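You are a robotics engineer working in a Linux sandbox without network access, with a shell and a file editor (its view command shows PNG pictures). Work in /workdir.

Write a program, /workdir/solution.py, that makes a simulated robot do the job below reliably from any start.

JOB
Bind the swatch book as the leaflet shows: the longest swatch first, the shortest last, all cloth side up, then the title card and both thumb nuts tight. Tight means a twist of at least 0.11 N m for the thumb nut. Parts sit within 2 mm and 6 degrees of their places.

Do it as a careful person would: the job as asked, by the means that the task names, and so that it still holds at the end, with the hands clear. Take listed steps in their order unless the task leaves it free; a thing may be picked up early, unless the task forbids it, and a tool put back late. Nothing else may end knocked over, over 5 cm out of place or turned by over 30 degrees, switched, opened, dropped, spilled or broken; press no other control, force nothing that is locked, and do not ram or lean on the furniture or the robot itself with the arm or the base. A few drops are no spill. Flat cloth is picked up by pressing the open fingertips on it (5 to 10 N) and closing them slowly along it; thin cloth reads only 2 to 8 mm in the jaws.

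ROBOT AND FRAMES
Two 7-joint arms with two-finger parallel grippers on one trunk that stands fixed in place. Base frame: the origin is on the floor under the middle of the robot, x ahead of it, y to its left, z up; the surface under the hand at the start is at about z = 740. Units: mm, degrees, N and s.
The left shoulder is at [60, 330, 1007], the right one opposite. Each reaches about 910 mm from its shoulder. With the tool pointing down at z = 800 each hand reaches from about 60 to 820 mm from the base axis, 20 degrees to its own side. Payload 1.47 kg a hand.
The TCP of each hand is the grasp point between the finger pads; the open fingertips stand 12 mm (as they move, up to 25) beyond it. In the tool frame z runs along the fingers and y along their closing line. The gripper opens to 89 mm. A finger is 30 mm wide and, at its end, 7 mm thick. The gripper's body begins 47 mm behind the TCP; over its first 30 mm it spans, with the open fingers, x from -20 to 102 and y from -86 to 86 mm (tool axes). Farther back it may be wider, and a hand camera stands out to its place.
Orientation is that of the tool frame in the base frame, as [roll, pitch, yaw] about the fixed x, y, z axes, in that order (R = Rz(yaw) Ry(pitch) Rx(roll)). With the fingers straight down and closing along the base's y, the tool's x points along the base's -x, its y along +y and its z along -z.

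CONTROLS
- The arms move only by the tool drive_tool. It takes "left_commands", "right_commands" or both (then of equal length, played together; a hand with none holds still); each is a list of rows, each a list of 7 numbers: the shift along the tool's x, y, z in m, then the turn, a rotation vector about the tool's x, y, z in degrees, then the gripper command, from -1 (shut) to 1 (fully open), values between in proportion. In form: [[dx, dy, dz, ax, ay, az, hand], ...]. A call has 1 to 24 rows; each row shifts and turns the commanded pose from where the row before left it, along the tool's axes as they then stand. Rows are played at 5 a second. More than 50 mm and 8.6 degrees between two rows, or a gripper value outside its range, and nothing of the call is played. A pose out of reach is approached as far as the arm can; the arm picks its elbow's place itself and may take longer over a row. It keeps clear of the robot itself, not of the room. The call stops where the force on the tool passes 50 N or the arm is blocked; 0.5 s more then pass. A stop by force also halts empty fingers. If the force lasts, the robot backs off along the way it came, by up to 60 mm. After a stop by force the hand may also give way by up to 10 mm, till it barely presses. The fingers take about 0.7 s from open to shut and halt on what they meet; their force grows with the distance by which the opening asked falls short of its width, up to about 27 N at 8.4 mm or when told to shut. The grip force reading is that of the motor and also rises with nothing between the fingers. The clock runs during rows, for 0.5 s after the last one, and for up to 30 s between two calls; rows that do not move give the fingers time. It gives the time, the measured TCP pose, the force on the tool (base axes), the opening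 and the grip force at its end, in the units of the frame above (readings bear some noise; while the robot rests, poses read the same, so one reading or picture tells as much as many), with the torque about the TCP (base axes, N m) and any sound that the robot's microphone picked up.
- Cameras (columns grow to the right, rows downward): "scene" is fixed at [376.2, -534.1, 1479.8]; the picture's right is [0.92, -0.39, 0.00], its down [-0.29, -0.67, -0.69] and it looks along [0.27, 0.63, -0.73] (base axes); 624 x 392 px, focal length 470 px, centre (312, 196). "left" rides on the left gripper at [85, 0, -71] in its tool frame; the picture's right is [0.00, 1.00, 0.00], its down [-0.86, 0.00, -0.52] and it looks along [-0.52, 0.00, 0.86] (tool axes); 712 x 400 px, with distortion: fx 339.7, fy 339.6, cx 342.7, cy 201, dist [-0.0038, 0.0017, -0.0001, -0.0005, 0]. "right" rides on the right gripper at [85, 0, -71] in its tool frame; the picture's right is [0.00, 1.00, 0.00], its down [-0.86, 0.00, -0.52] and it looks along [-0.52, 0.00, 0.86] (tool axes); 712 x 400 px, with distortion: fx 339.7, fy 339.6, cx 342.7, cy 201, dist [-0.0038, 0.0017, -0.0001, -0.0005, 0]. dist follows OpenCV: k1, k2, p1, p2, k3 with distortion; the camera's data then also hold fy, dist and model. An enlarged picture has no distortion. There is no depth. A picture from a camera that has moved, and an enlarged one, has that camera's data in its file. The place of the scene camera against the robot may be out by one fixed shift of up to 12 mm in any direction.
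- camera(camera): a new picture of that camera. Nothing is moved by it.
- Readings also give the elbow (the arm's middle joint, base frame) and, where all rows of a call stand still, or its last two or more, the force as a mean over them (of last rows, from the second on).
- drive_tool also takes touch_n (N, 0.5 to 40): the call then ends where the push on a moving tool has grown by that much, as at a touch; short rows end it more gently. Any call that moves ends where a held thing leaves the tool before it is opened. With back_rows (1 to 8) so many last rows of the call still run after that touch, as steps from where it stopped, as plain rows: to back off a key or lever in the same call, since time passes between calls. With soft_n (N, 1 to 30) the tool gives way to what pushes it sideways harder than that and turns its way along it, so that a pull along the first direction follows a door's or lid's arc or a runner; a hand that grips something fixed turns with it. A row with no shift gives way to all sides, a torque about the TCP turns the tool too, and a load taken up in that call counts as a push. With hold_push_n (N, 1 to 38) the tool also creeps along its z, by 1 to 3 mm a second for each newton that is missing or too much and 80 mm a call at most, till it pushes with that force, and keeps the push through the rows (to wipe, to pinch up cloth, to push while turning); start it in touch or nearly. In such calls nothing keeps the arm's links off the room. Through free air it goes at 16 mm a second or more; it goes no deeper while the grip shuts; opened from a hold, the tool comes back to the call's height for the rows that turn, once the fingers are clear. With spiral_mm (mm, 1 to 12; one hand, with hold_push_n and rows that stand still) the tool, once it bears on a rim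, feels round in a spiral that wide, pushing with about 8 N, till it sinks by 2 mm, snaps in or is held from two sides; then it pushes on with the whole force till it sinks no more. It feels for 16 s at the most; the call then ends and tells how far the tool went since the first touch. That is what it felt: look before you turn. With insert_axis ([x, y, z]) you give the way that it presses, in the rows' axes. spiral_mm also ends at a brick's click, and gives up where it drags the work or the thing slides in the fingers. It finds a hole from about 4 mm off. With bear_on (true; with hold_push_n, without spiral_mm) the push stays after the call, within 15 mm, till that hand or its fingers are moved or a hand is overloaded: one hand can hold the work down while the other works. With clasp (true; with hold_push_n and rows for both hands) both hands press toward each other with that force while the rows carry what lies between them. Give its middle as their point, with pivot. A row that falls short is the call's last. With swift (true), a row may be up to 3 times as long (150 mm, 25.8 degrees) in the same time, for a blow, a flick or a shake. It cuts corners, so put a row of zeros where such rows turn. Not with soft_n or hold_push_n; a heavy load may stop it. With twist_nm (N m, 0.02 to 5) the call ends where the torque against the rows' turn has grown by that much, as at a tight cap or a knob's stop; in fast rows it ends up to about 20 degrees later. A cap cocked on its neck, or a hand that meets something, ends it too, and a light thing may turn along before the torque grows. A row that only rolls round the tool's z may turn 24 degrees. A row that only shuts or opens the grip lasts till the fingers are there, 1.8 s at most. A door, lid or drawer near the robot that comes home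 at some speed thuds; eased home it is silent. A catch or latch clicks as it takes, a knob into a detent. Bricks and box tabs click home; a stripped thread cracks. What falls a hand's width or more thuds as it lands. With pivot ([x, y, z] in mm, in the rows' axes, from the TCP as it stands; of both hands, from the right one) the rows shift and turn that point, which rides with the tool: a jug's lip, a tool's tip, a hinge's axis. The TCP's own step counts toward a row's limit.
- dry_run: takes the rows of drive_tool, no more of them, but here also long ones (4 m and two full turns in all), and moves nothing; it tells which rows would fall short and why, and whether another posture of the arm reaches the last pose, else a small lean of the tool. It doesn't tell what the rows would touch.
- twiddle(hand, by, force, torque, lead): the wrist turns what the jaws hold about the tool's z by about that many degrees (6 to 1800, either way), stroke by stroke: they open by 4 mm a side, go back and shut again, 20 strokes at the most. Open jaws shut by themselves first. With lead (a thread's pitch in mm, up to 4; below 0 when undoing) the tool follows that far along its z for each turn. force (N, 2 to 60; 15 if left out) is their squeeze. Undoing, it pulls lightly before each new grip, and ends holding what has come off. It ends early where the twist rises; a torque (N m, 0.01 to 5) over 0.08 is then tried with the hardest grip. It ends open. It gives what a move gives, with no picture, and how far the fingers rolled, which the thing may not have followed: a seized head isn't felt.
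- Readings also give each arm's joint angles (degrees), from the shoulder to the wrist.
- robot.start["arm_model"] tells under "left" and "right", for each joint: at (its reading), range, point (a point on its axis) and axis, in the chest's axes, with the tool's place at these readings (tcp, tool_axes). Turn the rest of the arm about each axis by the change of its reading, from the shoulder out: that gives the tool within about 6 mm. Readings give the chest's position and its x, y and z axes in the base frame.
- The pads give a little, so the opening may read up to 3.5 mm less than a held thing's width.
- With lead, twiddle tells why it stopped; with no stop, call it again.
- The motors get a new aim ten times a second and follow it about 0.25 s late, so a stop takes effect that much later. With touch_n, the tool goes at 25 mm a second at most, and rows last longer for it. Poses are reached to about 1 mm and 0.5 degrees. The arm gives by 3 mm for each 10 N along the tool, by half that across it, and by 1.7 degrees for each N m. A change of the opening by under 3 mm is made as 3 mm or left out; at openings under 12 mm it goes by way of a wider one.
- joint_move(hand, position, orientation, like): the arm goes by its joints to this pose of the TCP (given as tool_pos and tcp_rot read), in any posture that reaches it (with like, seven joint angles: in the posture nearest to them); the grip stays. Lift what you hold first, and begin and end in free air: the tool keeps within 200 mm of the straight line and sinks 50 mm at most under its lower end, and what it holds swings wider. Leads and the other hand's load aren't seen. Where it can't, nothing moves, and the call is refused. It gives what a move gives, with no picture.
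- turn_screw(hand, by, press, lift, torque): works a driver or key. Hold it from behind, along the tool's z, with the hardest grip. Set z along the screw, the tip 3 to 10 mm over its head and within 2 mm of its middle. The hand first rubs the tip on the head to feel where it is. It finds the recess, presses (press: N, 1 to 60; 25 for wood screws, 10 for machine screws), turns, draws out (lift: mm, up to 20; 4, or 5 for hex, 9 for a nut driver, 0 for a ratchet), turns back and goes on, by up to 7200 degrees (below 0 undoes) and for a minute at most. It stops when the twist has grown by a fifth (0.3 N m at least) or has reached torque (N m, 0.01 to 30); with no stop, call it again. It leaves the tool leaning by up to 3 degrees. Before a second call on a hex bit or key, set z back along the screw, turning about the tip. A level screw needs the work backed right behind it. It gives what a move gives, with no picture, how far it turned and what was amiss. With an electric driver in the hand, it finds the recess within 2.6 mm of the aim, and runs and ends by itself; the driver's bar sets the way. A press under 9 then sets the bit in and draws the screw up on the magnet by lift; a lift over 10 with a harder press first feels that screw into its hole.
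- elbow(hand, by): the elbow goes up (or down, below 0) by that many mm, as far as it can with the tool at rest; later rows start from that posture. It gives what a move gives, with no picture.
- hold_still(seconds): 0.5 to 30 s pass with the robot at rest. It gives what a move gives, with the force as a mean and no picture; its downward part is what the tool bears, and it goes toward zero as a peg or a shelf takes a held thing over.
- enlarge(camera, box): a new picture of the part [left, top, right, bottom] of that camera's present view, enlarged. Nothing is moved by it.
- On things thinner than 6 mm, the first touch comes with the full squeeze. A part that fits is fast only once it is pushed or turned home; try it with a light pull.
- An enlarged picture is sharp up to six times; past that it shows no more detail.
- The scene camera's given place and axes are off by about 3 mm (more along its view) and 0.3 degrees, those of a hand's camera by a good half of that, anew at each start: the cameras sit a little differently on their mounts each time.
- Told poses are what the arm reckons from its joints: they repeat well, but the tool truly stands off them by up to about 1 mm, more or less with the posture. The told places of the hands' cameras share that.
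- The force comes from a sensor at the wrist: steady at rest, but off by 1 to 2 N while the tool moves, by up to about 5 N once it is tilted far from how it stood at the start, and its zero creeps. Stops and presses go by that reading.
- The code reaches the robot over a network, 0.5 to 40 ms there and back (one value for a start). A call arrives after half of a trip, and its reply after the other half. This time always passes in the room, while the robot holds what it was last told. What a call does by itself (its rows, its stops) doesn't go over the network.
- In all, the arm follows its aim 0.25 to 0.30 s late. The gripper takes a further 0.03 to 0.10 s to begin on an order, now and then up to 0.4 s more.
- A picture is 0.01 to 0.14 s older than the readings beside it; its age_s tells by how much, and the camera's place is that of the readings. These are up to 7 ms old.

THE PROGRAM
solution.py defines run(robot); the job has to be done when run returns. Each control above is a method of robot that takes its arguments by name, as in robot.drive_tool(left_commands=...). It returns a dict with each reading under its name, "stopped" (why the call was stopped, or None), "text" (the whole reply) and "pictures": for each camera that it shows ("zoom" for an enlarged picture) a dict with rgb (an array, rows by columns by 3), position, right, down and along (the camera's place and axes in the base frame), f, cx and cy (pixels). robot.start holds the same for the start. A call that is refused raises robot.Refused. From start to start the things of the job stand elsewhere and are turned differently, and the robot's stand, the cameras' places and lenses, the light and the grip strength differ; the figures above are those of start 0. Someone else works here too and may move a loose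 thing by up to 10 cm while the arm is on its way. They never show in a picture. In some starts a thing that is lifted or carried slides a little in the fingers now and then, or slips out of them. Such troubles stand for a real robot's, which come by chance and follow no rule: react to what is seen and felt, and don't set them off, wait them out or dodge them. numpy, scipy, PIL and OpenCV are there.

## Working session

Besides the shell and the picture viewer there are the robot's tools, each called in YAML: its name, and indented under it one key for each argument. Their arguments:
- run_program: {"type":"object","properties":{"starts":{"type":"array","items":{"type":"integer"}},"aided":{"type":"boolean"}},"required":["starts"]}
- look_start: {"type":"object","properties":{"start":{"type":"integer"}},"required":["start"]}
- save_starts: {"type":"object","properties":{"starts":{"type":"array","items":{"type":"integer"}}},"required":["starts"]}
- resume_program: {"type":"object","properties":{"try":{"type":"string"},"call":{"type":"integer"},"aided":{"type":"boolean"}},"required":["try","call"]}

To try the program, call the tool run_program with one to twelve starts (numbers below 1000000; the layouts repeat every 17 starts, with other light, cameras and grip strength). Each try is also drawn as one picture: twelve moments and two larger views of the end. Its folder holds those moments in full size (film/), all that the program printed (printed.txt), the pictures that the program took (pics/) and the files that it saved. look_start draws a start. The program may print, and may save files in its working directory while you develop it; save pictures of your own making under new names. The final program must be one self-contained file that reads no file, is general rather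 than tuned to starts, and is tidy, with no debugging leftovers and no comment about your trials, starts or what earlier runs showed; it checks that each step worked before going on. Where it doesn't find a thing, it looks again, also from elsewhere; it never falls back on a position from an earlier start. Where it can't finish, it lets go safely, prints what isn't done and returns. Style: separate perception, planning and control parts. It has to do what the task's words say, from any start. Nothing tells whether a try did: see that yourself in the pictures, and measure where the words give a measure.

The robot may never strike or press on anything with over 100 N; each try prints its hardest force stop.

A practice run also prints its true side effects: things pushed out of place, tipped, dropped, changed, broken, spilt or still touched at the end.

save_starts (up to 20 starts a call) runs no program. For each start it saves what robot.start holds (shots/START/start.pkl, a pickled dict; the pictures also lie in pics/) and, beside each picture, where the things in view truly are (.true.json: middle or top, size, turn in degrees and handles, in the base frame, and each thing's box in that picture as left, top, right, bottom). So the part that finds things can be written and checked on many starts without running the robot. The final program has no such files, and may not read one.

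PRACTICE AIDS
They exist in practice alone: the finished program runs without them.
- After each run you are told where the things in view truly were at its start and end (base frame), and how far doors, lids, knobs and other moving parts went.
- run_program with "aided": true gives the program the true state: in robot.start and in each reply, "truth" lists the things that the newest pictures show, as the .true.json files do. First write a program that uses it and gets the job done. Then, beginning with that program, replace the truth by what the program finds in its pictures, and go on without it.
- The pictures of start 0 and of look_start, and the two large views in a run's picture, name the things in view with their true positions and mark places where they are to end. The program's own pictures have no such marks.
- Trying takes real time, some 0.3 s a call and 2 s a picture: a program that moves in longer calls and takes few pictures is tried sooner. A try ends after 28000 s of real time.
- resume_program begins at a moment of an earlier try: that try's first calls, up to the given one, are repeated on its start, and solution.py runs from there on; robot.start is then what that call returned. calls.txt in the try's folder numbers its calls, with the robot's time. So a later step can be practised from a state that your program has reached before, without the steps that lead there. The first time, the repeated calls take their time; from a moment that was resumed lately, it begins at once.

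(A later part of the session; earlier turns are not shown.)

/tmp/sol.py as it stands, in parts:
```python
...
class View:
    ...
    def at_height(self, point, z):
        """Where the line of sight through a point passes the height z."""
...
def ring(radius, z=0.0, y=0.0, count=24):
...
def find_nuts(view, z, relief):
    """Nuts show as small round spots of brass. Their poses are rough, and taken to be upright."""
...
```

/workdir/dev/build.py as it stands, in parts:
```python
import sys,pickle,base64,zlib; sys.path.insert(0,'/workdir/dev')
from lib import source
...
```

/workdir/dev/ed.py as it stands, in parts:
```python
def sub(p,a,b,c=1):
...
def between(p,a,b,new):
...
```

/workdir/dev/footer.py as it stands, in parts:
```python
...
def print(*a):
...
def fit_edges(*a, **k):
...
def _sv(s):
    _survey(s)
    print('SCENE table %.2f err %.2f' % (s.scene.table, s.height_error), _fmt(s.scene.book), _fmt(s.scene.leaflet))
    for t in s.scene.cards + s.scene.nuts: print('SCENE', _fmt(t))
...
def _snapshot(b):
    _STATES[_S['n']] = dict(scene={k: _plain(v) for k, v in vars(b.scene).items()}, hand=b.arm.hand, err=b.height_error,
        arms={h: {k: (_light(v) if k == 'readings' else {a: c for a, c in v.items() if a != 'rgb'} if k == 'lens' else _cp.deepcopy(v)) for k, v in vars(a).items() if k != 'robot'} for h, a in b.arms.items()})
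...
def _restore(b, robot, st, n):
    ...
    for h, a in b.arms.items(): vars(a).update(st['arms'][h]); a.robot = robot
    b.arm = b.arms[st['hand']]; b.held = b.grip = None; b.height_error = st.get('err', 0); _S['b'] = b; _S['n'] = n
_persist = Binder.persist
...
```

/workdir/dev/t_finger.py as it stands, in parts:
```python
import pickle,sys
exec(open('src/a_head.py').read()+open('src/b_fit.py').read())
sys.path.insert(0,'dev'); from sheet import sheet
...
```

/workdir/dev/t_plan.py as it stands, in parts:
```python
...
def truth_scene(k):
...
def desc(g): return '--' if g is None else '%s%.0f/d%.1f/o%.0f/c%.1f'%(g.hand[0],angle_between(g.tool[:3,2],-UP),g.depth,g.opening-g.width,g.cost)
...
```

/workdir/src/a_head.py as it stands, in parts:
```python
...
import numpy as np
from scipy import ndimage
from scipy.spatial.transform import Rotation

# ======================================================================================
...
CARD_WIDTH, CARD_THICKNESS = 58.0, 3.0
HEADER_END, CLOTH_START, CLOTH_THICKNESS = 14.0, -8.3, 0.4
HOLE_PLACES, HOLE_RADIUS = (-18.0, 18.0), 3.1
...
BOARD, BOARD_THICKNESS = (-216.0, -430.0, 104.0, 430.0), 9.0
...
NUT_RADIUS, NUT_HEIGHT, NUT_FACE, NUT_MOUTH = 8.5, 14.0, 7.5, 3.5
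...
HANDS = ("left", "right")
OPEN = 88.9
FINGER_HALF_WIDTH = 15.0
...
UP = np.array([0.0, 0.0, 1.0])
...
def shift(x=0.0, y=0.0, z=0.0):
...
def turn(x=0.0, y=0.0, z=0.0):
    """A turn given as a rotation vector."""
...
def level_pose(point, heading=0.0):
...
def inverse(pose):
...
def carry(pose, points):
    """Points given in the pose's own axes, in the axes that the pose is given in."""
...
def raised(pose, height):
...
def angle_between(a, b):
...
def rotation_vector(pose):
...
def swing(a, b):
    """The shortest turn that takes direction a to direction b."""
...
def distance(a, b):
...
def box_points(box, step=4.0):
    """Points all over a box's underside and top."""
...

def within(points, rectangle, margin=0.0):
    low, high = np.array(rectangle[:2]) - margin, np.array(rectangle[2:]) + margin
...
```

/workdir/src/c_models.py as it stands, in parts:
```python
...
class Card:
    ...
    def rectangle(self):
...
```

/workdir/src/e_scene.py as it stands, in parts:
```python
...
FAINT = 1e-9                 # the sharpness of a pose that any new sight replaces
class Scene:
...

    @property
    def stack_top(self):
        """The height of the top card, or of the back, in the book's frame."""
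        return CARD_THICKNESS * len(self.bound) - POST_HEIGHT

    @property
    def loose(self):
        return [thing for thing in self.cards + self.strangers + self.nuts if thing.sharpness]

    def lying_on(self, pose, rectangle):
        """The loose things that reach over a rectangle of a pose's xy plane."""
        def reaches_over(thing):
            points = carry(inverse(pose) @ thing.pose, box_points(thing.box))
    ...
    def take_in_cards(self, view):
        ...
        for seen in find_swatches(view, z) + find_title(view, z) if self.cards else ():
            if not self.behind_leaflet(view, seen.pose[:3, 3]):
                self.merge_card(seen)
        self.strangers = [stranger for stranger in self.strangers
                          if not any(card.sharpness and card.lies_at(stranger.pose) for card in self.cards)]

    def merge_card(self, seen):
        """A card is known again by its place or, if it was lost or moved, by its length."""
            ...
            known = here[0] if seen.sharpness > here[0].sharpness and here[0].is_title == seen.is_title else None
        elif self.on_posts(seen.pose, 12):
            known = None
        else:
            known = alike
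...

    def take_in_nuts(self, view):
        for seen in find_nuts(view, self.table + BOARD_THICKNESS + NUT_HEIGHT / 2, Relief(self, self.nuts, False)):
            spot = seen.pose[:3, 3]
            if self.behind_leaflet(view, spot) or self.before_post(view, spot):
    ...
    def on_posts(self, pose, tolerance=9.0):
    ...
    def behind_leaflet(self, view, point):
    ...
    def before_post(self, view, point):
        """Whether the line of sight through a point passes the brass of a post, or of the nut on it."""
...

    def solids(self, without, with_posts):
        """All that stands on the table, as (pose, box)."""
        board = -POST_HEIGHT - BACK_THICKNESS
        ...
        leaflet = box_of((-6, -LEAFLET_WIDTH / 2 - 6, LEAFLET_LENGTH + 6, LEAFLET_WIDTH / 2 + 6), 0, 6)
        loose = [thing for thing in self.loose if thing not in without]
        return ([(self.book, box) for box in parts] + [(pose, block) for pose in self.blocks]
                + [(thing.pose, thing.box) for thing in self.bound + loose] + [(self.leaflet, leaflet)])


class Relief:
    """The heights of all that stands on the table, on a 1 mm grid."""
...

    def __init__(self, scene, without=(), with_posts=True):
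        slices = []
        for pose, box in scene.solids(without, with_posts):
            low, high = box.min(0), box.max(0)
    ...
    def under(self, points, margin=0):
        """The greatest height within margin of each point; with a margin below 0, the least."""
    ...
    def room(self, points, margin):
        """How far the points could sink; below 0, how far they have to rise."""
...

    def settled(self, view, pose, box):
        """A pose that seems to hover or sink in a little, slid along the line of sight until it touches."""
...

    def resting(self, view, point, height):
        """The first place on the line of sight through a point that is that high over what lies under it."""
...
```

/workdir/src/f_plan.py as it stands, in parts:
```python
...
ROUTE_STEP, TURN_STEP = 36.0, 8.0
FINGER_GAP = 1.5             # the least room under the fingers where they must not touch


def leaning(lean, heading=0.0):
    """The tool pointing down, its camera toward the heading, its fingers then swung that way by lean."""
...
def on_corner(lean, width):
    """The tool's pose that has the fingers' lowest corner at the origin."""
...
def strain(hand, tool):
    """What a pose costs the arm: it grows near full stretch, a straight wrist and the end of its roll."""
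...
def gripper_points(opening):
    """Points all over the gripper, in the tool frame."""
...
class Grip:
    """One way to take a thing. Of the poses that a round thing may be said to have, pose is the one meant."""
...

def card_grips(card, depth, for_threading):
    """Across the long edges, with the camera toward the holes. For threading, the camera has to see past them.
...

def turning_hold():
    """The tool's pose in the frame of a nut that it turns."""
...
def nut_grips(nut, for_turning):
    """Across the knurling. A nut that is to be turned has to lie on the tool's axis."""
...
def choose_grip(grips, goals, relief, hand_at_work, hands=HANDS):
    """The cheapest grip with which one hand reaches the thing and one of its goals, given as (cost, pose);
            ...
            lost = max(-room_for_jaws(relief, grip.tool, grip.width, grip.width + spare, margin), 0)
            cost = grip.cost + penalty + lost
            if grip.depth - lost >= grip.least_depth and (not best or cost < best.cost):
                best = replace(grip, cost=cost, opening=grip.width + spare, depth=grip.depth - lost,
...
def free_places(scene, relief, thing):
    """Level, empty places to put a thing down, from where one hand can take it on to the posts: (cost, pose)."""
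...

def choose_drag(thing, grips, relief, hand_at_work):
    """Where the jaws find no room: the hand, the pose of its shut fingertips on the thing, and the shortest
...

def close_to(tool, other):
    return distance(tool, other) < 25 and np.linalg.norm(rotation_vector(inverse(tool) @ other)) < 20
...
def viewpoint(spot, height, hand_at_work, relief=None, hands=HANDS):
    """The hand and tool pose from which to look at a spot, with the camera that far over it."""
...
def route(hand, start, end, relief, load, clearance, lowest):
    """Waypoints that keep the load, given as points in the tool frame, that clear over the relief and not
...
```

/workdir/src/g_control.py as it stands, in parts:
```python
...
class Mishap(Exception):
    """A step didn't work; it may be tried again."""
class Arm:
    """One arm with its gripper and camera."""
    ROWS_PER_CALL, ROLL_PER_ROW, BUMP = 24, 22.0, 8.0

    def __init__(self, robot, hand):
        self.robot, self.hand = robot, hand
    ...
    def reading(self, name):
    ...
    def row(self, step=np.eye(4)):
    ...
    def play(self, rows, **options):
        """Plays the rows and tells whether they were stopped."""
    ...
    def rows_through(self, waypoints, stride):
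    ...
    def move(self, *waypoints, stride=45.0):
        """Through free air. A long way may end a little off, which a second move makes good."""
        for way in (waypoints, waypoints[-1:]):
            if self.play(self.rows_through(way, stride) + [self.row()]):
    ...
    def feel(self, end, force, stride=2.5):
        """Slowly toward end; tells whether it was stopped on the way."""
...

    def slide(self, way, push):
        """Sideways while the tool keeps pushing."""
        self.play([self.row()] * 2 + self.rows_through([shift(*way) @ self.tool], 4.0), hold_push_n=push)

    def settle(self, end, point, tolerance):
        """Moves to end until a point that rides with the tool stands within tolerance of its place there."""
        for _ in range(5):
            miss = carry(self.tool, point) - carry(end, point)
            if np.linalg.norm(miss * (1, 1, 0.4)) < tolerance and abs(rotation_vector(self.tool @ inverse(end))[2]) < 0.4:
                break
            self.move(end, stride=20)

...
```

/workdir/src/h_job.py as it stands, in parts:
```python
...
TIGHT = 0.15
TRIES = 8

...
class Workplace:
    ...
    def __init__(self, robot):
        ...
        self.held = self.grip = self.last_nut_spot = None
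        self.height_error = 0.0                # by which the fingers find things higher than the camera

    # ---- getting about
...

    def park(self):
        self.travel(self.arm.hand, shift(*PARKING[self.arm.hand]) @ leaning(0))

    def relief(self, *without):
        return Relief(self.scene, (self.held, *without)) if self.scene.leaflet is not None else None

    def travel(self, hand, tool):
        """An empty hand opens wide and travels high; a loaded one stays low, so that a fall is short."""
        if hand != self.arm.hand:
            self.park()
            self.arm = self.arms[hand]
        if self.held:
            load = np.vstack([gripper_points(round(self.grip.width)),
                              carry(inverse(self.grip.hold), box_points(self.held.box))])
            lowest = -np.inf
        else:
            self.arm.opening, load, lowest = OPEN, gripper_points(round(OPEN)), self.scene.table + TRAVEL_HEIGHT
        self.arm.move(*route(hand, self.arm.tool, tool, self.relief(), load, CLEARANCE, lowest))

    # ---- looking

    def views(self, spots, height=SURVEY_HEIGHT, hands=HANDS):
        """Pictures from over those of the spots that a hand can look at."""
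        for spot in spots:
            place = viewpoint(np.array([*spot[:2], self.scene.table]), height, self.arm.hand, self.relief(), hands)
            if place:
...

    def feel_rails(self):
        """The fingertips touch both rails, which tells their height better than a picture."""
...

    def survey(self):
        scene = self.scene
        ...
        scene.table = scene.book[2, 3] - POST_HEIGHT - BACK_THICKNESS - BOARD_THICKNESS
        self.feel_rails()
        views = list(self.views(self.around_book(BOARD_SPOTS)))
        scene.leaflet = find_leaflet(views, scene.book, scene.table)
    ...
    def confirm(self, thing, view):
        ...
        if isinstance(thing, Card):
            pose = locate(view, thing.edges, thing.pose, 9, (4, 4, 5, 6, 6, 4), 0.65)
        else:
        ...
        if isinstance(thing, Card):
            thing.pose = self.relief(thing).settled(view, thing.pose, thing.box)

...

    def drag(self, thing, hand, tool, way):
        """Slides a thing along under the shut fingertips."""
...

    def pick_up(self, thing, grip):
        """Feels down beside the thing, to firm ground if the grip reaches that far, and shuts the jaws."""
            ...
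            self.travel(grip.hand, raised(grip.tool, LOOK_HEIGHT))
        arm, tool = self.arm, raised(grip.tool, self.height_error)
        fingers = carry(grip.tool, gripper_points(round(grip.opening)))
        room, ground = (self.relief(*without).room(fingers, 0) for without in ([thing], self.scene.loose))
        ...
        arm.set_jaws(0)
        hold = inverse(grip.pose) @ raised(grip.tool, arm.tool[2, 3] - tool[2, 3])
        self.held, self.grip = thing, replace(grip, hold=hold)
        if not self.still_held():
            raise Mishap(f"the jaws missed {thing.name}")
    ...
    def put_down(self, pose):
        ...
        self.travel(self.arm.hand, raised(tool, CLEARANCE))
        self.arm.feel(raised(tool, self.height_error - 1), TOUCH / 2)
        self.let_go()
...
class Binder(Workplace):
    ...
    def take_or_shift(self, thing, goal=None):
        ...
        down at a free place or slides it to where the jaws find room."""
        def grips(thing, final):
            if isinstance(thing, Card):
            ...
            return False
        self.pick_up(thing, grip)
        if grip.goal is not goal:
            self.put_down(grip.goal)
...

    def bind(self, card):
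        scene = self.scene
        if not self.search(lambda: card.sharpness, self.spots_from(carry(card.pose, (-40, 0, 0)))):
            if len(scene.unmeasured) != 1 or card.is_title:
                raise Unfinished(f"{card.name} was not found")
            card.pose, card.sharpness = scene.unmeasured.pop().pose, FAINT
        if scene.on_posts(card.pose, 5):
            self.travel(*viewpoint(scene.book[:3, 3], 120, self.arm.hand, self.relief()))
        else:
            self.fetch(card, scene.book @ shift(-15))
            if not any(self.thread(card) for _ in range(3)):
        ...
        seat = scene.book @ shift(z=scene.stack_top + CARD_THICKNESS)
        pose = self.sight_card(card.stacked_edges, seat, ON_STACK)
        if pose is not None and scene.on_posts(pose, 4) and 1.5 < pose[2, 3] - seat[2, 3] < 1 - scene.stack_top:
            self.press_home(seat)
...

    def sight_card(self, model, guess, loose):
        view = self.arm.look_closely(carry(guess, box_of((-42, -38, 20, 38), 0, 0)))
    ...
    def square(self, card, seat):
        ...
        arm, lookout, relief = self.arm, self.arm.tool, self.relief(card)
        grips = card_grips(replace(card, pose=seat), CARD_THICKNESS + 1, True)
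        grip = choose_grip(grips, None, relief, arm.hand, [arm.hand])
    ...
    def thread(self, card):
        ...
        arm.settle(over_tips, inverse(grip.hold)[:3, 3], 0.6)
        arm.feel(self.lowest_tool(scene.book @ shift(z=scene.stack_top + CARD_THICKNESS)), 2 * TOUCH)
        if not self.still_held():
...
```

View /workdir/pics/m.png

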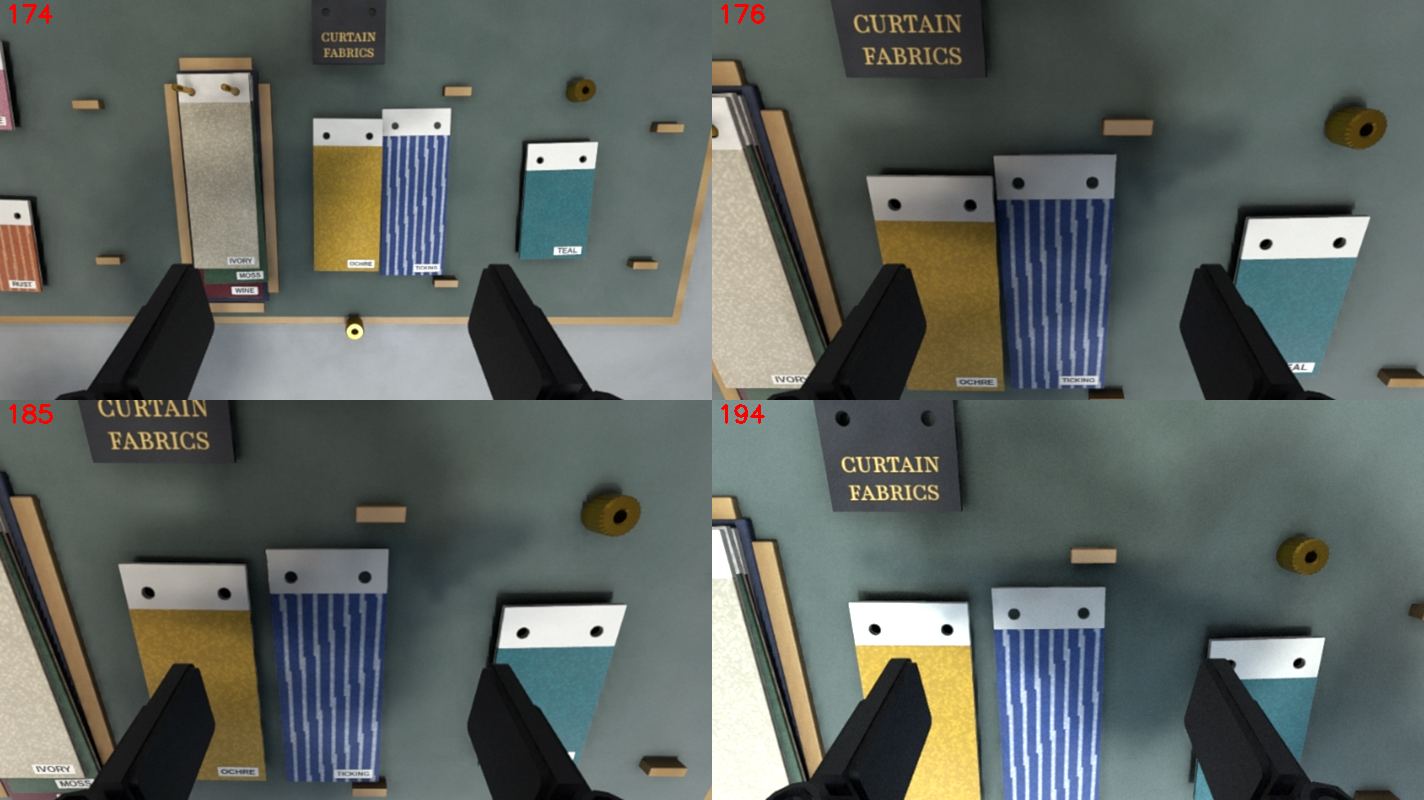

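```bash
cd /workdir && cat dev/ed.py && cp -r src /tmp/src_021 && cat > /tmp/e1.py <<'E'
import sys; sys.path.insert(0,'/workdir/dev')
from ed import *
sub('a_head.py','from scipy import ndimage\n','from scipy import ndimage\nfrom scipy.spatial import ConvexHull\n')
sub('a_head.py','''def within(points''','''def underside(box, step=4.0):
    return box_points(box, step)[::2]


def within(points''')

# ---- scene
sub('e_scene.py','''            if not self.behind_leaflet(view, seen.pose[:3, 3]):
                self.merge_card(seen)
''','''            if self.believable(view, seen):
                self.merge_card(seen)
''')
sub('e_scene.py','''    def merge_card(self, seen):''','''    def believable(self, view, card):
        """The leaflet's drawings can pass for cards, and the posts for holes."""
        if self.behind_leaflet(view, card.pose[:3, 3]):
            return False
        if not all(self.before_post(view, carry(card.pose, (0, y, 0))) for y in HOLE_PLACES):
            return True
        return fit_edges(view, card.edges, card.pose, (3, 3, 5, 4, 4, 2)).support > 0.9

    def merge_card(self, seen):''')
sub('e_scene.py','''        elif self.on_posts(seen.pose, 12):
            known = None
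''','''        elif self.on_posts(seen.pose, 12):
            known = None
''')
sub('e_scene.py','''    def take_in_nuts(self, view):
        for seen in find_nuts(view, self.table + BOARD_THICKNESS + NUT_HEIGHT / 2, Relief(self, self.nuts, False)):
''','''    def settled(self, view, card):
        """A card's tilt shows poorly. Of the ways in which it can rest, the one most like what was seen is taken."""
        def unlikeness(pose):
            roll, pitch, _ = rotation_vector(inverse(card.pose) @ pose)
            return np.linalg.norm([(pose[2, 3] - card.pose[2, 3]) / 1.5, roll / 2.5, pitch / 4])

        reliefs = Relief(self, [card]), Relief(self, self.loose, with_posts=False)
        poses = [relief.rested(card.pose, card.box, margin) for relief, margin in product(reliefs, (-3, 0))]
        best = min(poses, key=unlikeness)
        if unlikeness(best) > 2.5:
            return card.pose
        return shift(*view.at_height(card.pose[:3, 3], best[2, 3]) - best[:3, 3]) @ best

    def take_in_nuts(self, view):
        relief = Relief(self, self.nuts, with_posts=False)
        for seen in find_nuts(view, self.table + BOARD_THICKNESS + NUT_HEIGHT / 2, relief):
''')
sub('e_scene.py','''    def solids(self, without, with_posts):
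        """All that stands on the table, as (pose, box)."""''','''    def solids(self, without, with_posts, berth):
        """All that stands on the table, as (pose, box); the loose things are taken to be higher by berth."""''')
sub('e_scene.py','''        loose = [thing for thing in self.loose if thing not in without]
        return ([(self.book, box) for box in parts] + [(pose, block) for pose in self.blocks]
                + [(thing.pose, thing.box) for thing in self.bound + loose] + [(self.leaflet, leaflet)])
''','''        loose = [(raised(thing.pose, berth), thing.box) for thing in self.loose if thing not in without]
        return ([(self.book, box) for box in parts] + [(pose, block) for pose in self.blocks]
                + [(card.pose, card.box) for card in self.bound] + loose + [(self.leaflet, leaflet)])
''')
sub('e_scene.py','''with_posts=True):
        slices = []
        for pose, box in scene.solids(without, with_posts):''','''with_posts=True, berth=0.0):
        slices = []
        for pose, box in scene.solids(without, with_posts, berth):''')
between('e_scene.py','    def settled(self, view, pose, box):','    def resting(self','''    def rested(self, pose, box, margin):
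        """The pose in which a flat thing comes to rest there: with its middle as low as the relief lets it be."""
        points = carry(pose, underside(box, 2))
        middle = underside(box).mean(0)
        x, y, _ = carry(pose, middle)
        points[:, 2] = self.under(points, margin)
        faces = ConvexHull(np.vstack([points, (x, y, 0)])).equations
        faces = faces[faces[:, 2] > 0.05]
        heights = -(faces @ (x, y, 0, 1)) / faces[:, 2]
        tilt = swing(pose[:3, 2], faces[np.argmin(heights), :3])
        return shift(x, y, heights.min()) @ tilt @ shift(*-pose[:3, 3]) @ pose @ shift(*-middle)

''')

# ---- planning
between('f_plan.py','def card_grips(','def turning_hold','''def card_grips(card, depth, least_depth, for_threading):
    """Across the long edges, with the camera toward the holes. For threading, the camera has to see past them.
    A card with one edge on the ground is better taken askew, by jaws more level than it lies."""
    farthest, roll = -card.rectangle[0] - 4, np.degrees(np.arcsin(card.pose[2, 1]))
    if for_threading:
        leans, behinds, best = range(0, 43, 6), np.arange(14, min(farthest, 62) + 1, 4), min(farthest - 4, 45)
        askews = {np.clip(roll, -5, 5)}
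    else:
        leans, behinds, best = (0, 10, 24, 36), np.arange(farthest, 13, -10), card.length / 2 - HEADER_END - 8
        askews = {np.clip(roll, -limit, limit) for limit in (0, 10, 22)}
    for lean, behind, askew in product(leans, behinds, askews):
        edge = carry(turn(x=abs(askew)), (0, CARD_WIDTH / 2, 0))
        hold = shift(-behind) @ turn(x=-askew) @ shift(z=-depth - edge[2]) @ on_corner(lean, 2 * edge[1])
        yield Grip(card.pose, hold, 2 * edge[1], depth, least_depth,
                   abs(lean - 10) / 12 + abs(behind - best) / (20 if for_threading else 40) + abs(askew) / 15)


''')
sub('f_plan.py','''            cost = grip.cost + penalty + lost
''','''            cost = grip.cost + penalty + lost * (1 + 4 * abs(grip.tool[2, 0]))      # shallow grips need level tips
''')
between('f_plan.py','def choose_drag(','def close_to','''def slide_poses(thing, step, relief):
    """The poses through which a thing passes when it is slid along step by step, until it meets something."""
    points, pose = box_points(thing.box), thing.pose
    for _ in range(int(LONGEST_DRAG / DRAG_STEP)):
        slack = min(relief.room(carry(pose, points), -1), 0) - 1
        if any(relief.room(carry(pose, points) + share * step, -1) < slack for share in (0.33, 0.67, 1)):
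            return
        pose = shift(*step) @ pose
        pose = relief.rested(pose, thing.box, -1) if isinstance(thing, Card) else pose
        yield pose


def choose_drag(thing, grips, relief, hand_at_work, tried):
    """Where the jaws find no room: the hand, the pose of its shut fingertips on the thing, and the thing's pose
    after a short slide to where they do; None if there is none. grips(thing) gives the ways to take it,
    and the directions in tried have failed."""
    def grip_at(pose):
        return choose_grip(grips(replace(thing, pose=pose)), None, relief, hand_at_work)

    top = carry(thing.pose, thing.box.mean(0)) + UP * np.ptp(thing.box[:, 2]) / 2
    presses = [shift(*top) @ turn(z=heading) @ on_corner(lean, 0) @ shift(-FINGER_HALF_WIDTH * (lean == 0))
               for lean, heading in product((0, 15, 30), (0, -45, 45))]
    presses = [tool for tool in presses if relief.room(carry(tool, gripper_points(0)), 2) > -2]
    best_cost, best = np.inf, None
    for step in ring(DRAG_STEP, count=12):
        if any(angle_between(step, way) < 20 for way in tried):
            continue
        poses = list(slide_poses(thing, step, relief))
        for count, pose in enumerate(poses, 1):
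            if count >= best_cost:
                break
            if not grip_at(pose):
                continue
            further = poses[min(count, len(poses) - 1)]         # the thing lags behind the fingers
            end = further if grip_at(further) else pose
            for hand, tool in product(HANDS, presses):
                cost = count + 3 * (end is pose) + (hand != hand_at_work) + max(
                    strain(hand, tool), strain(hand, shift(*end[:3, 3] - thing.pose[:3, 3]) @ tool))
                if cost < best_cost:
                    best_cost, best = cost, (hand, tool, end)
            break
    return best


''')
sub('f_plan.py','''FINGER_GAP = 1.5             # the least room under the fingers where they must not touch
''','''FINGER_GAP = 1.5             # the least room under the fingers where they must not touch
FIRM_DEPTH, BARE_DEPTH = 2.4, 0.5          # how far down a card's sides the fingers should reach, and must
DRAG_STEP, LONGEST_DRAG = 9.0, 100.0
''')

# ---- control
sub('g_control.py','''        """Through free air. A long way may end a little off, which a second move makes good."""
''','''        """Through free air. A long way may end a little off, which a second move makes good."""
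''')
sub('g_control.py','''    def slide(self, way, push):
        """Sideways while the tool keeps pushing."""
        self.play([self.row()] * 2 + self.rows_through([shift(*way) @ self.tool], 4.0), hold_push_n=push)
''','''    def slide(self, way, push):
        """Sideways while the tool keeps pushing."""
        self.play([self.row()] * 2 + self.rows_through([shift(*way) @ self.tool], 5.0), hold_push_n=push)
        self.ease()

    def ease(self):
        """A tool that presses on something stands off its aim: it is drawn up until it is free."""
        for _ in range(3):
            if np.linalg.norm(self.reading("force")) > 1.5:
                self.play(self.rows_through([raised(self.tool, 8)], 8) + [self.row()])
''')
sub('g_control.py','''    @property
    def camera_place''','''    @property
    def twisted(self):
        """Whether the upper arm has rolled over, so that the shoulder would soon reach its end."""
        return abs(self.reading("joint angles")[2]) > 90

    def untwist(self):
        with suppress(self.robot.Refused):
            self.readings = self.robot.joint_move(hand=self.hand, position=self.reading("tool_pos"),
                                                  orientation=self.reading("tcp_rot"), like=self.EASY_POSTURE)

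    @property
    def camera_place''')
sub('g_control.py','''    ROWS_PER_CALL, ROLL_PER_ROW, BUMP = 24, 22.0, 8.0
''','''    ROWS_PER_CALL, ROLL_PER_ROW, BUMP = 24, 22.0, 8.0
    EASY_POSTURE = [0.0, 15.0, 0.0, 115.0, 0.0, 50.0, 0.0]
''')

# ---- job
sub('h_job.py','''        self.height_error = 0.0                # by which the fingers find things higher than the camera
''','''        self.drags = []                        # the slides that were tried: (from where, which way)
''')
between('h_job.py','    def park(self):','    # ---- looking','''    def park(self):
        self.go(shift(*PARKING[self.arm.hand]) @ leaning(0))
        if self.arm.twisted:
            self.arm.untwist()

    def relief(self, *without):
        return Relief(self.scene, (self.held, *without), berth=FINGER_GAP) if self.scene.leaflet is not None else None

    def travel(self, hand, tool):
        if hand != self.arm.hand or (self.arm.twisted and not self.held):
            self.park()
            self.arm = self.arms[hand]
        self.go(tool)

    def go(self, tool):
        """An empty hand opens wide and travels high; a loaded one stays low, so that a fall is short."""
        if self.held:
            load = np.vstack([gripper_points(round(self.grip.width)),
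                              carry(inverse(self.grip.hold), box_points(self.held.box))])
            lowest = -np.inf
        else:
            self.arm.opening, load, lowest = OPEN, gripper_points(round(OPEN)), self.scene.table + TRAVEL_HEIGHT
        self.arm.move(*route(self.arm.hand, self.arm.tool, tool, self.relief(), load, CLEARANCE, lowest))

''')
between('h_job.py','    def feel_rails(self):','    def survey(self):','')
sub('h_job.py','        self.feel_rails()\n','')
sub('h_job.py','(4, 4, 5, 6, 6, 4), 0.65)','(4, 4, 5, 6, 6, 4), 0.75)')
sub('h_job.py','thing.pose = self.relief(thing).settled(view, thing.pose, thing.box)','thing.pose = self.scene.settled(view, thing)')
between('h_job.py','    def drag(self','    def pick_up(','''    def drag(self, thing, hand, tool, end):
        """Slides a thing along under the shut fingertips."""
        way = (end - thing.pose)[:3, 3] * (1, 1, 0)
        self.drags.append((thing.pose, way))
        self.travel(hand, raised(tool, 45))
        self.arm.set_jaws(0)
        self.arm.move(raised(tool, 6))
        self.arm.feel(raised(tool, -8), TOUCH / 2)
        self.arm.slide(way, TOUCH)
        self.arm.move(raised(self.arm.tool, 40))
        thing.pose, thing.sharpness = end, FAINT

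''')
sub('h_job.py','arm, tool = self.arm, raised(grip.tool, self.height_error)','arm, tool = self.arm, grip.tool')
sub('h_job.py','fingers = carry(grip.tool, gripper_points(round(grip.opening)))','fingers = carry(tool, gripper_points(round(grip.opening)))')
sub('h_job.py','''        hold = inverse(grip.pose) @ raised(grip.tool, arm.tool[2, 3] - tool[2, 3])
        self.held, self.grip = thing, replace(grip, hold=hold)
''','''        hold = inverse(grip.pose) @ raised(tool, arm.tool[2, 3] - tool[2, 3])
        self.held, self.grip = thing, replace(grip, hold=hold)
        arm.ease()
''')
sub('h_job.py','raised(tool, self.height_error - 1)','raised(tool, -1)')
between('h_job.py','        def grips(thing, final):','        self.pick_up(thing, grip)\n        if grip.goal','''        def grips(thing, final=False, least_depth=FIRM_DEPTH):
            if isinstance(thing, Card):
                return card_grips(thing, min(9.0, -self.scene.stack_top - 4), least_depth, final)
            return nut_grips(thing, final)

        def to_free_place(least_depth):
            relief = self.relief(thing)
            return choose_grip(grips(thing, False, least_depth), free_places(self.scene, relief, thing), relief,
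                               self.arm.hand)

        def plan():
            direct = goal is not None and choose_grip(grips(thing, True), [(0, goal)], self.relief(thing), self.arm.hand)
            return direct or to_free_place(FIRM_DEPTH)

        grip = self.approach(thing, plan)
        if not grip:
            tried = [way for start, way in self.drags if distance(start, thing.pose) < DRAG_STEP / 2]
            slide = choose_drag(thing, grips, self.relief(thing), self.arm.hand, tried)
            if slide:
                self.drag(thing, *slide)
                return False
            grip = to_free_place(BARE_DEPTH)
        if not grip:
            raise Mishap(f"there is no room to take {thing.name}")
''')
between('h_job.py','    def bind(self, card):','        pose = self.sight_card(card.stacked_edges, seat, ON_STACK)\n        if pose is not None and scene.on_posts(pose, 4) and 1.5','''    def bind(self, card):
        scene = self.scene
        if card.sharpness or not self.fell_onto_posts(card):
            self.seek(card)
            self.fetch(card, scene.book @ shift(-15))
            if not any(self.thread(card) for _ in range(3)):
                raise Mishap(f"{card.name} would not go onto the posts")
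            self.let_go()
        seat = scene.next_seat
''')
sub('h_job.py','''    def sight_card(self, model''','''    def fell_onto_posts(self, card):
        scene = self.scene
        if not scene.on_posts(card.pose, 20):
            return False
        self.travel(*viewpoint(scene.book[:3, 3], 120, self.arm.hand, self.relief()))
        pose = self.sight_card(card.stacked_edges, scene.next_seat, ON_STACK)
        return pose is not None and scene.on_posts(pose, 2.5) and -1.5 < (pose - scene.next_seat)[2, 3]

    def seek(self, card):
        if not self.search(lambda: card.sharpness, self.spots_from(carry(card.pose, (-40, 0, 0)))):
            if len(self.scene.unmeasured) != 1 or card.is_title:
                raise Unfinished(f"{card.name} was not found")
            card.pose, card.sharpness = self.scene.unmeasured.pop().pose, FAINT

    def sight_card(self, model''')
sub('h_job.py','card_grips(replace(card, pose=seat), CARD_THICKNESS + 1, True)','card_grips(replace(card, pose=seat), CARD_THICKNESS + 1, 2.0, True)')
sub('h_job.py','self.lowest_tool(scene.book @ shift(z=scene.stack_top + CARD_THICKNESS))','self.lowest_tool(scene.next_seat)')
sub('h_job.py','TRIES = 8','TRIES = 12')
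sub('e_scene.py','''    @property
    def loose(self):''','''    @property
    def next_seat(self):
        return self.book @ shift(z=self.stack_top + CARD_THICKNESS)

    @property
    def loose(self):''')
E
python /tmp/e1.py && sed -i "s/print('SCENE table %.2f err %.2f' % (s.scene.table, s.height_error)/print('SCENE table %.2f' % s.scene.table/; s/, err=b.height_error,/,/; s/b.height_error = st.get('err', 0)/b.drags = []/" dev/footer.py && python dev/build.py && cat dev/t_plan.py | head -50
```

```text
def sub(p,a,b,c=1):
    p='/workdir/src/'+p; s=open(p).read(); assert s.count(a)>=1,(p,a); open(p,'w').write(s.replace(a,b) if c==0 else s.replace(a,b,c))
def between(p,a,b,new):
    p='/workdir/src/'+p; s=open(p).read(); i=s.index(a); j=s.index(b,i) if b else len(s); open(p,'w').write(s[:i]+new+s[j:])
1958 lines
import sys,time; sys.path.insert(0,'/workdir/dev')
from lib import *; load(globals(),'abcdef')
def truth_scene(k):
    T={}
    for c in ('scene','left','right'):
        for t in json.load(open(f'/workdir/shots/{k}/pics/000_{c}.true.json'))['things']: T[(t['name'],tuple(t['centre']))]=t
    T=list(T.values()); sc=Scene(); sc.cards=[]; bd=[t for t in T if t['name'].endswith('board')][0]['centre']
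    sc.book=level_pose((bd[0]+55,bd[1],790.5)); sc.leaflet=level_pose((bd[0]+55+118,bd[1]-20,740))@turn(y=-63)
    for t in T:
        if t['name'].endswith(('swatch','card')):
            L=t['size'][1]; sc.cards.append(Card(round(L),level_pose((*t['centre'][:2],760),t['yaw']+90)@shift(L/2-14),1))
        if t['name']=='thumb nut':
            sc.nuts.append(Nut(level_pose(t["centre"])@(turn(y=90) if t["tilt"]>45 else np.eye(4)),1))
    sc.note_blocks(); return sc
def desc(g): return '--' if g is None else '%s%.0f/d%.1f/o%.0f/c%.1f'%(g.hand[0],angle_between(g.tool[:3,2],-UP),g.depth,g.opening-g.width,g.cost)
if __name__=='__main__':
  for k in range(17):
    sc=truth_scene(k); hand='left'; out=[]
    for card in sorted(sc.cards,key=lambda c:-c.length):
        r=Relief(sc,(card,)); g=choose_grip(card_grips(card,min(9,-sc.stack_top-4),True),[(0,sc.book@shift(-12))],r,hand)
        out.append('%d:%s'%(card.length,desc(g)))
        if g: hand=g.hand
        sc.cards.remove(card); card.pose=sc.book@shift(z=sc.stack_top+3); sc.bound.append(card)
    print(k,sc.book[:2,3],' '.join(out)); out=[]
    for nut in list(sc.nuts):
        r=Relief(sc,(nut,)); g=choose_grip(nut_grips(nut,True),[(0,sc.book@shift(0,18,7))],r,hand) if nut.upright else None
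        s='%s %s'%(nut.pose[:2,3],desc(g))
        if not g:
            g=choose_grip(nut_grips(nut,False),free_places(sc,r,nut),r,hand); s+=' relay %s %s'%(desc(g),g and g.goal[:3,3])
        out.append(s); sc.nuts.remove(nut)
    print('     nuts',' | '.join(out))
```

```bash
cd /workdir && sed -i 's/card_grips(card,min(9,-sc.stack_top-4),True)/card_grips(card,min(9,-sc.stack_top-4),FIRM_DEPTH,True)/; s/r=Relief(sc,(card,))/r=Relief(sc,(card,),berth=1.5)/' dev/t_plan.py && nproc && cat > dev/t_drop.py <<'E'
import sys,time; sys.path.insert(0,'/workdir/dev')
from t_plan import *
from multiprocessing import Pool
def one(seed):
    rng=np.random.default_rng(seed); k=seed%17; sc=truth_scene(k); sc.cards.sort(key=lambda c:-c.length)
    n=int(rng.integers(0,10))
    for card in sc.cards[:n]: card.pose=sc.next_seat; sc.bound.append(card)
    sc.cards=sc.cards[n:]; card=sc.cards[0]
    a,b=card.pose[:3,3],carry(sc.book,(-28,0,0)); p=a+(b-a)*rng.uniform(0.05,1); p[0]=min(p[0],b[0]+rng.uniform(0,30)); p[:2]+=rng.normal(0,5,2)
    card.pose=level_pose(p,rng.normal(0,4)); r0=Relief(sc,(card,))
    for _ in range(3): card.pose=r0.rested(card.pose,card.box,0)
    eul=Rotation.from_matrix(card.pose[:3,:3]).as_euler('xyz',degrees=True)
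    if abs(eul[0])>35 or abs(eul[1])>25: return 'steep','',0
    t=time.process_time(); out='%d k%d L%d rel%s %s '%(seed,k,card.length,carry(inverse(sc.book),card.pose[:3,3]).round(),eul.round())
    depth=min(9,-sc.stack_top-4); kind=''
    for it in range(2):
        r=Relief(sc,(card,),berth=1.5)
        g=choose_grip(card_grips(card,depth,FIRM_DEPTH,True),[(0,sc.book@shift(-15))],r,'left')
        if g: kind+='direct'; break
        fp=free_places(sc,r,card)
        g=choose_grip(card_grips(card,depth,FIRM_DEPTH,False),fp,r,'left')
        if g: kind+='relay'; out+='beh%.0f ask%.0f %s '%(-g.hold[0,3],np.degrees(np.arcsin(g.hold[2,1])),'home' if g.goal is card.home else 'free'); break
        d=choose_drag(card,lambda c:card_grips(c,depth,FIRM_DEPTH,False),r,'left',[]) if it==0 else None
        if d: kind+='drag+'; out+='way%s '%(d[2]-card.pose)[:3,3].round(); card.pose=d[2]; continue
        g=choose_grip(card_grips(card,depth,BARE_DEPTH,False),fp,r,'left'); kind+='bare' if g else 'none'; break
    return kind,out+desc(g),time.process_time()-t
if __name__=='__main__':
    from collections import Counter
    R=Pool().map(one,range(int(sys.argv[1])))
    print(Counter(r[0] for r in R)); print('max time',max(r[2] for r in R),np.mean([r[2] for r in R]))
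    for kind in sorted({r[0] for r in R}):
        for r in [r for r in R if r[0]==kind][:(0 if kind=='steep' else 4 if kind=='direct' else 9)]: print(kind,r[1],'%.0fs'%r[2])
E
time OMP_NUM_THREADS=1 timeout 550 python dev/t_drop.py 150
```

```text
2
Counter({'direct': 82, 'drag+direct': 22, 'relay': 21, 'drag+relay': 11, 'steep': 8, 'drag+none': 4, 'none': 2})
max time 6.034946542 0.7600048475600003
direct 0 k0 L70 rel[-26. 136. -38.] [0. 0. 1.] l0/d3.0/o14/c6.9 0s
direct 1 k1 L134 rel[-35.  -1. -23.] [0. 0. 2.] l0/d3.0/o14/c6.9 0s
direct 2 k2 L70 rel[-16. 143. -32.] [-2. -6.  5.] l6/d4.5/o14/c7.5 0s
direct 7 k7 L52 rel[-24. -13.  -8.] [ 0.  0. -4.] l0/d3.0/o14/c4.8 0s
drag+direct 4 k4 L86 rel[-63.  85. -38.] [ 0.  0. -0.] way[16.  9.  0.] l0/d3.0/o14/c6.9 1s
drag+direct 18 k1 L70 rel[-25.  64. -35.] [-6.  0.  4.] way[ 0. 36. -3.] l0/d3.0/o14/c6.9 1s
drag+direct 29 k12 L52 rel[-13. -53. -23.] [33.  0. -1.] way[ 72.   3. -13.] l12/d3.0/o14/c8.5 2s
drag+direct 35 k1 L182 rel[ -7. 157. -28.] [0. 0. 0.] way[18.  0.  2.] l0/d3.0/o14/c6.9 1s
drag+direct 45 k11 L52 rel[ -1. -52. -23.] [34.  0.  1.] way[ 63.   2. -14.] l8/d5.6/o14/c2.9 2s
drag+direct 50 k16 L86 rel[-48.  42. -22.] [-35.  -0.  -1.] way[-46.   1.   3.] r29/d3.2/o14/c19.1 3s
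drag+direct 53 k2 L86 rel[-55.  49. -25.] [-29.   0.   2.] way[ 27.  45. -14.] l0/d3.0/o14/c6.9 4s
drag+direct 58 k7 L118 rel[-37.  41. -25.] [-26.  -1.  -1.] way[-82.   1.   4.] r33/d2.8/o8/c26.8 4s
drag+direct 62 k11 L134 rel[-32. -32. -24.] [30.  1. -1.] way[-73.  -2.   5.] l9/d3.4/o14/c12.2 6s
drag+none 21 k4 L150 rel[ -18. -142.  -28.] [ 0.  0. -3.] way[18. -1.  0.] -- 2s
drag+none 23 k6 L198 rel[-36. -65. -29.] [-5. -1. -8.] way[18.  0.  1.] -- 2s
drag+none 108 k6 L198 rel[-30. -66. -29.] [-8.  1.  4.] way[18.  0.  1.] -- 1s
drag+none 144 k8 L150 rel[ -22. -338.  -32.] [13.  0.  1.] way[-18.  -0.   1.] -- 2s
drag+relay 5 k5 L102 rel[-31. -48. -26.] [25. -0.  0.] way[-91.  -1.   4.] beh32 ask0 home r20/d5.0/o14/c12.2 5s
drag+relay 9 k9 L134 rel[-29. -69. -36.] [ 6.  0. -2.] way[-81.   0.  -0.] beh116 ask5 home r36/d9.0/o8/c12.8 4s
drag+relay 32 k15 L70 rel[-13.  78. -34.] [ 9.  0. -7.] way[16.  9.  1.] beh37 ask11 home l0/d3.0/o10/c10.3 1s
drag+relay 39 k5 L52 rel[-28. -56. -24.] [32.  0.  1.] way[ 72.   2. -12.] beh3 ask0 home l8/d3.1/o8/c9.0 2s
drag+relay 51 k0 L150 rel[ -20. -250.  -31.] [-16.   0.  -4.] way[16.  9. -1.] beh17 ask-14 free r0/d2.8/o6/c21.2 4s
drag+relay 56 k5 L150 rel[ -21. -352.  -33.] [-10.   1.   6.] way[18.  0. -0.] beh107 ask-10 home l0/d3.0/o6/c16.3 2s
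drag+relay 81 k13 L198 rel[  -1. -144.  -28.] [17. -0.  0.] way[18.  0.  0.] beh15 ask21 home l0/d2.9/o10/c10.9 2s
drag+relay 99 k14 L52 rel[ -9. -56. -24.] [32.  0.  7.] way[45.  0.  0.] beh-1 ask22 free l6/d3.2/o8/c15.1 2s
drag+relay 109 k7 L118 rel[-37.  62. -32.] [-12.   0.   2.] way[-90.  -0.  -3.] beh100 ask0 free r36/d9.0/o8/c14.2 4s
none 87 k2 L102 rel[-26. -63. -35.] [ 6.  0. -2.] -- 3s
none 138 k2 L102 rel[-39. -66. -35.] [ 5. -0.  4.] -- 2s
relay 3 k3 L70 rel[ -7. 143. -34.] [-9.  0. -1.] beh27 ask-9 home l0/d2.9/o10/c9.7 0s
relay 6 k6 L134 rel[-33. -63. -33.] [-1.  1.  5.] beh91 ask0 home l1/d3.1/o6/c14.0 0s
relay 14 k14 L182 rel[-23. 174. -28.] [0. 0. 5.] beh153 ask0 home l10/d2.4/o10/c17.2 1s
relay 27 k10 L198 rel[ -30. -125.  -28.] [ 0.  0. -1.] beh145 ask0 home l0/d9.0/o14/c3.5 0s
relay 30 k13 L182 rel[-26. 156. -28.] [0. 0. 9.] beh153 ask0 home l10/d3.4/o14/c16.6 0s
relay 37 k3 L182 rel[-23.  98. -28.] [0. 0. 2.] beh153 ask0 home l10/d6.2/o14/c12.2 0s
relay 47 k13 L198 rel[-30. -53. -30.] [-5. -0. -3.] beh145 ask-5 home l0/d4.6/o10/c9.7 1s
relay 48 k14 L182 rel[ -8. 112. -28.] [ 0.  0. -4.] beh153 ask0 home l10/d3.9/o14/c14.1 1s
relay 49 k15 L198 rel[-24. -75. -29.] [-19.   1.   0.] beh169 ask-19 free r9/d3.0/o10/c22.0 2s
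real	1m8.463s
user	1m56.737s
sys	0m0.558s
```

```bash
cd /workdir && cat > /tmp/e2.py <<'E'
import sys; sys.path.insert(0,'/workdir/dev')
from ed import *
between('f_plan.py','def card_grips(','def turning_hold','''def card_grips(card, depth, least_depth, for_threading):
    """Across the long edges, with the camera toward the holes. For threading, the camera has to see past them.
    A card with one edge on the ground is better taken askew, by jaws more level than it lies."""
    farthest, roll = -card.rectangle[0] - 4, np.degrees(np.arcsin(card.pose[2, 1]))
    if for_threading:
        styles = product(range(0, 43, 6), np.arange(14, min(farthest, 62) + 1, 4))
        askews, best, tolerance = {np.clip(roll, -5, 5)}, min(farthest - 4, 45), 20
    else:
        styles = [*product((0, 10, 24, 36), np.linspace(farthest, -2, int(farthest / 10))),
                  (0, farthest + 11), (0, farthest + 22)]
        askews, best, tolerance = {np.clip(roll, -most, most) for most in (0, 10, 22)}, farthest / 2 - 8, 40
    for (lean, behind), askew in product(styles, askews):
        edge = carry(turn(x=abs(askew)), (0, CARD_WIDTH / 2, 0))
        hold = shift(-behind) @ turn(x=-askew) @ shift(z=-depth - edge[2]) @ on_corner(lean, 2 * edge[1])
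        yield Grip(card.pose, hold, 2 * edge[1], depth, least_depth,
                   abs(lean - 10) / 12 + abs(behind - best) / tolerance + abs(askew) / 15)


''')
sub('f_plan.py','''def choose_drag(thing, grips, relief, hand_at_work, tried):
    """Where the jaws find no room: the hand, the pose of its shut fingertips on the thing, and the thing's pose
    after a short slide to where they do; None if there is none. grips(thing) gives the ways to take it,
    and the directions in tried have failed."""
    def grip_at(pose):
        return choose_grip(grips(replace(thing, pose=pose)), None, relief, hand_at_work)

''','''def choose_drag(thing, grip_at, relief, hand_at_work, tried):
    """Where the jaws find no room: the hand, the pose of its shut fingertips on the thing, and the thing's pose
    after a short slide to where grip_at(pose) finds a grip; None if there is none. The ways tried have failed."""
''')
E
python /tmp/e2.py && python - <<'E'
s=open('/workdir/dev/t_drop.py').read()
s=s.replace("lambda c:card_grips(c,depth,FIRM_DEPTH,False),r","lambda p:choose_grip(card_grips(replace(card,pose=p),depth,FIRM_DEPTH,False),fp,r,'left'),r")
s=s.replace("        g=choose_grip(card_grips(card,depth,BARE","""        nb=[o for o in sc.loose if o is not card and distance(o.pose,card.pose)<200 and not sc.lying_on(o.pose,o.rectangle if isinstance(o,Card) else (-8,-8,8,8)) and choose_grip(card_grips(card,depth,FIRM_DEPTH,False),fp,Relief(sc,(card,o),berth=1.5),'left')]
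        if nb: kind+='neighbour'; break
        g=choose_grip(card_grips(card,depth,BARE""")
s=s.replace("4 if kind=='direct' else 9","0 if kind in ('direct','relay') else 14")
open('/workdir/dev/t_drop.py','w').write(s)
E
time OMP_NUM_THREADS=1 timeout 570 python dev/t_drop.py 300
```

```text
Counter({'direct': 160, 'relay': 63, 'drag+direct': 35, 'drag+relay': 15, 'none': 15, 'steep': 12})
max time 21.870774702000006 1.4650037694800002
drag+direct 4 k4 L86 rel[-63.  85. -38.] [ 0.  0. -0.] way[16.  9.  0.] l0/d3.0/o14/c6.9 1s
drag+direct 18 k1 L70 rel[-25.  64. -35.] [-6.  0.  4.] way[ 0. 36. -3.] l0/d3.0/o14/c6.9 5s
drag+direct 29 k12 L52 rel[-13. -53. -23.] [33.  0. -1.] way[ 72.   3. -13.] l12/d3.0/o14/c8.5 7s
drag+direct 35 k1 L182 rel[ -7. 157. -28.] [0. 0. 0.] way[18.  0.  2.] l0/d3.0/o14/c6.9 1s
drag+direct 39 k5 L52 rel[-28. -56. -24.] [32.  0.  1.] way[-62. -34. -15.] l0/d3.0/o10/c5.8 6s
drag+direct 45 k11 L52 rel[ -1. -52. -23.] [34.  0.  1.] way[ 63.   2. -14.] l8/d5.6/o14/c2.9 6s
drag+direct 50 k16 L86 rel[-48.  42. -22.] [-35.  -0.  -1.] way[-46.   1.   3.] r29/d3.2/o14/c19.1 10s
drag+direct 53 k2 L86 rel[-55.  49. -25.] [-29.   0.   2.] way[ 27.  45. -14.] l0/d3.0/o14/c6.9 13s
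drag+direct 58 k7 L118 rel[-37.  41. -25.] [-26.  -1.  -1.] way[-82.   1.   4.] r33/d2.8/o8/c26.8 20s
drag+direct 62 k11 L134 rel[-32. -32. -24.] [30.  1. -1.] way[-73.  -2.   5.] l9/d3.4/o14/c12.2 7s
drag+direct 65 k14 L182 rel[ -3. 139. -28.] [ 0.  0. -6.] way[18.  0.  2.] l0/d3.0/o14/c6.9 2s
drag+direct 70 k2 L102 rel[-37. -69. -32.] [-3. -0. -6.] way[ -9. -16.   1.] l5/d3.1/o14/c9.6 5s
drag+direct 89 k4 L70 rel[-16.  50. -23.] [-32.   1.   1.] way[-27.  45. -15.] l0/d3.0/o14/c6.9 10s
drag+direct 96 k11 L70 rel[-25.  49. -23.] [-32.   3.   5.] way[ -0.  53. -16.] l0/d3.0/o14/c6.9 10s
drag+relay 5 k5 L102 rel[-31. -48. -26.] [25. -0.  0.] way[-91.  -1.   4.] beh48 ask0 home r20/d5.6/o14/c11.2 11s
drag+relay 9 k9 L134 rel[-29. -69. -36.] [ 6.  0. -2.] way[-81.   0.  -0.] beh123 ask0 home l5/d8.6/o8/c9.2 10s
drag+relay 32 k15 L70 rel[-13.  78. -34.] [ 9.  0. -7.] way[16.  9.  1.] beh59 ask11 home l0/d3.0/o14/c9.7 3s
drag+relay 99 k14 L52 rel[ -9. -56. -24.] [32.  0.  7.] way[ 54.   2. -13.] beh-7 ask0 home l18/d4.2/o10/c12.7 4s
drag+relay 125 k6 L134 rel[-33. -58. -30.] [17.  0. -2.] way[-81.   0.  -1.] beh123 ask10 home l6/d9.0/o14/c4.3 6s
drag+relay 135 k16 L134 rel[-39. -62. -31.] [16.  0. -4.] way[-72.   0.  -5.] beh123 ask0 home l6/d9.0/o14/c3.6 6s
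drag+relay 185 k15 L166 rel[-19.  44. -32.] [-12.  -0.  -1.] way[-54.   0.   0.] beh155 ask-12 home l0/d2.9/o14/c11.3 16s
drag+relay 196 k9 L166 rel[-19.  53. -33.] [-10.   0.   1.] way[-54.   0.   0.] beh155 ask-10 home l0/d2.9/o14/c13.4 22s
drag+relay 201 k14 L166 rel[-22.  58. -34.] [-10.   0.   1.] way[-54.   0.  -0.] beh155 ask-9 home l0/d2.9/o14/c11.1 15s
drag+relay 234 k13 L134 rel[-29. -58. -31.] [15.  0.  1.] way[-72.   0.  -4.] beh123 ask6 home l0/d3.1/o14/c10.2 5s
drag+relay 238 k0 L102 rel[-26. -50. -26.] [26.  0. -2.] way[-91.  -1.   4.] beh31 ask0 free l11/d3.8/o14/c13.9 20s
drag+relay 245 k7 L52 rel[-17. -55. -23.] [33.  1. -6.] way[63.  4. -6.] beh16 ask5 free l5/d7.0/o14/c9.1 6s
drag+relay 261 k6 L134 rel[-34. -46. -29.] [20.  0.  1.] way[-72.  -0.  -0.] beh123 ask20 home l0/d2.9/o14/c12.1 6s
drag+relay 269 k14 L52 rel[-21. -54. -23.] [34. -0. 12.] way[ 63.   2. -13.] beh-13 ask5 free l8/d3.1/o6/c15.6 5s
none 21 k4 L150 rel[ -18. -142.  -28.] [ 0.  0. -3.] -- 1s
none 23 k6 L198 rel[-36. -65. -29.] [-5. -1. -8.] -- 2s
none 87 k2 L102 rel[-26. -63. -35.] [ 6.  0. -2.] -- 5s
none 98 k13 L150 rel[-24. -51. -27.] [ 1. -0.  4.] -- 1s
none 101 k16 L150 rel[ -22. -232.  -33.] [-11.   0.   1.] -- 1s
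none 108 k6 L198 rel[-30. -66. -29.] [-8.  1.  4.] -- 1s
none 138 k2 L102 rel[-39. -66. -35.] [ 5. -0.  4.] -- 3s
none 144 k8 L150 rel[ -22. -338.  -32.] [13.  0.  1.] -- 1s
none 154 k1 L150 rel[ -35. -120.  -28.] [ 0.  0. -3.] -- 1s
none 174 k4 L150 rel[-29. -68. -29.] [-8.  0. -1.] -- 1s
none 189 k2 L150 rel[ -29. -310.  -28.] [ 0.  0. -2.] -- 1s
none 190 k3 L150 rel[ -30. -337.  -31.] [14.  0.  0.] -- 1s
none 241 k3 L134 rel[-30. -69. -36.] [ 5.  0. -1.] -- 4s
none 250 k12 L150 rel[ -37. -123.  -28.] [0. 0. 4.] -- 1s
real	4m5.118s
user	7m24.393s
sys	0m0.926s
```

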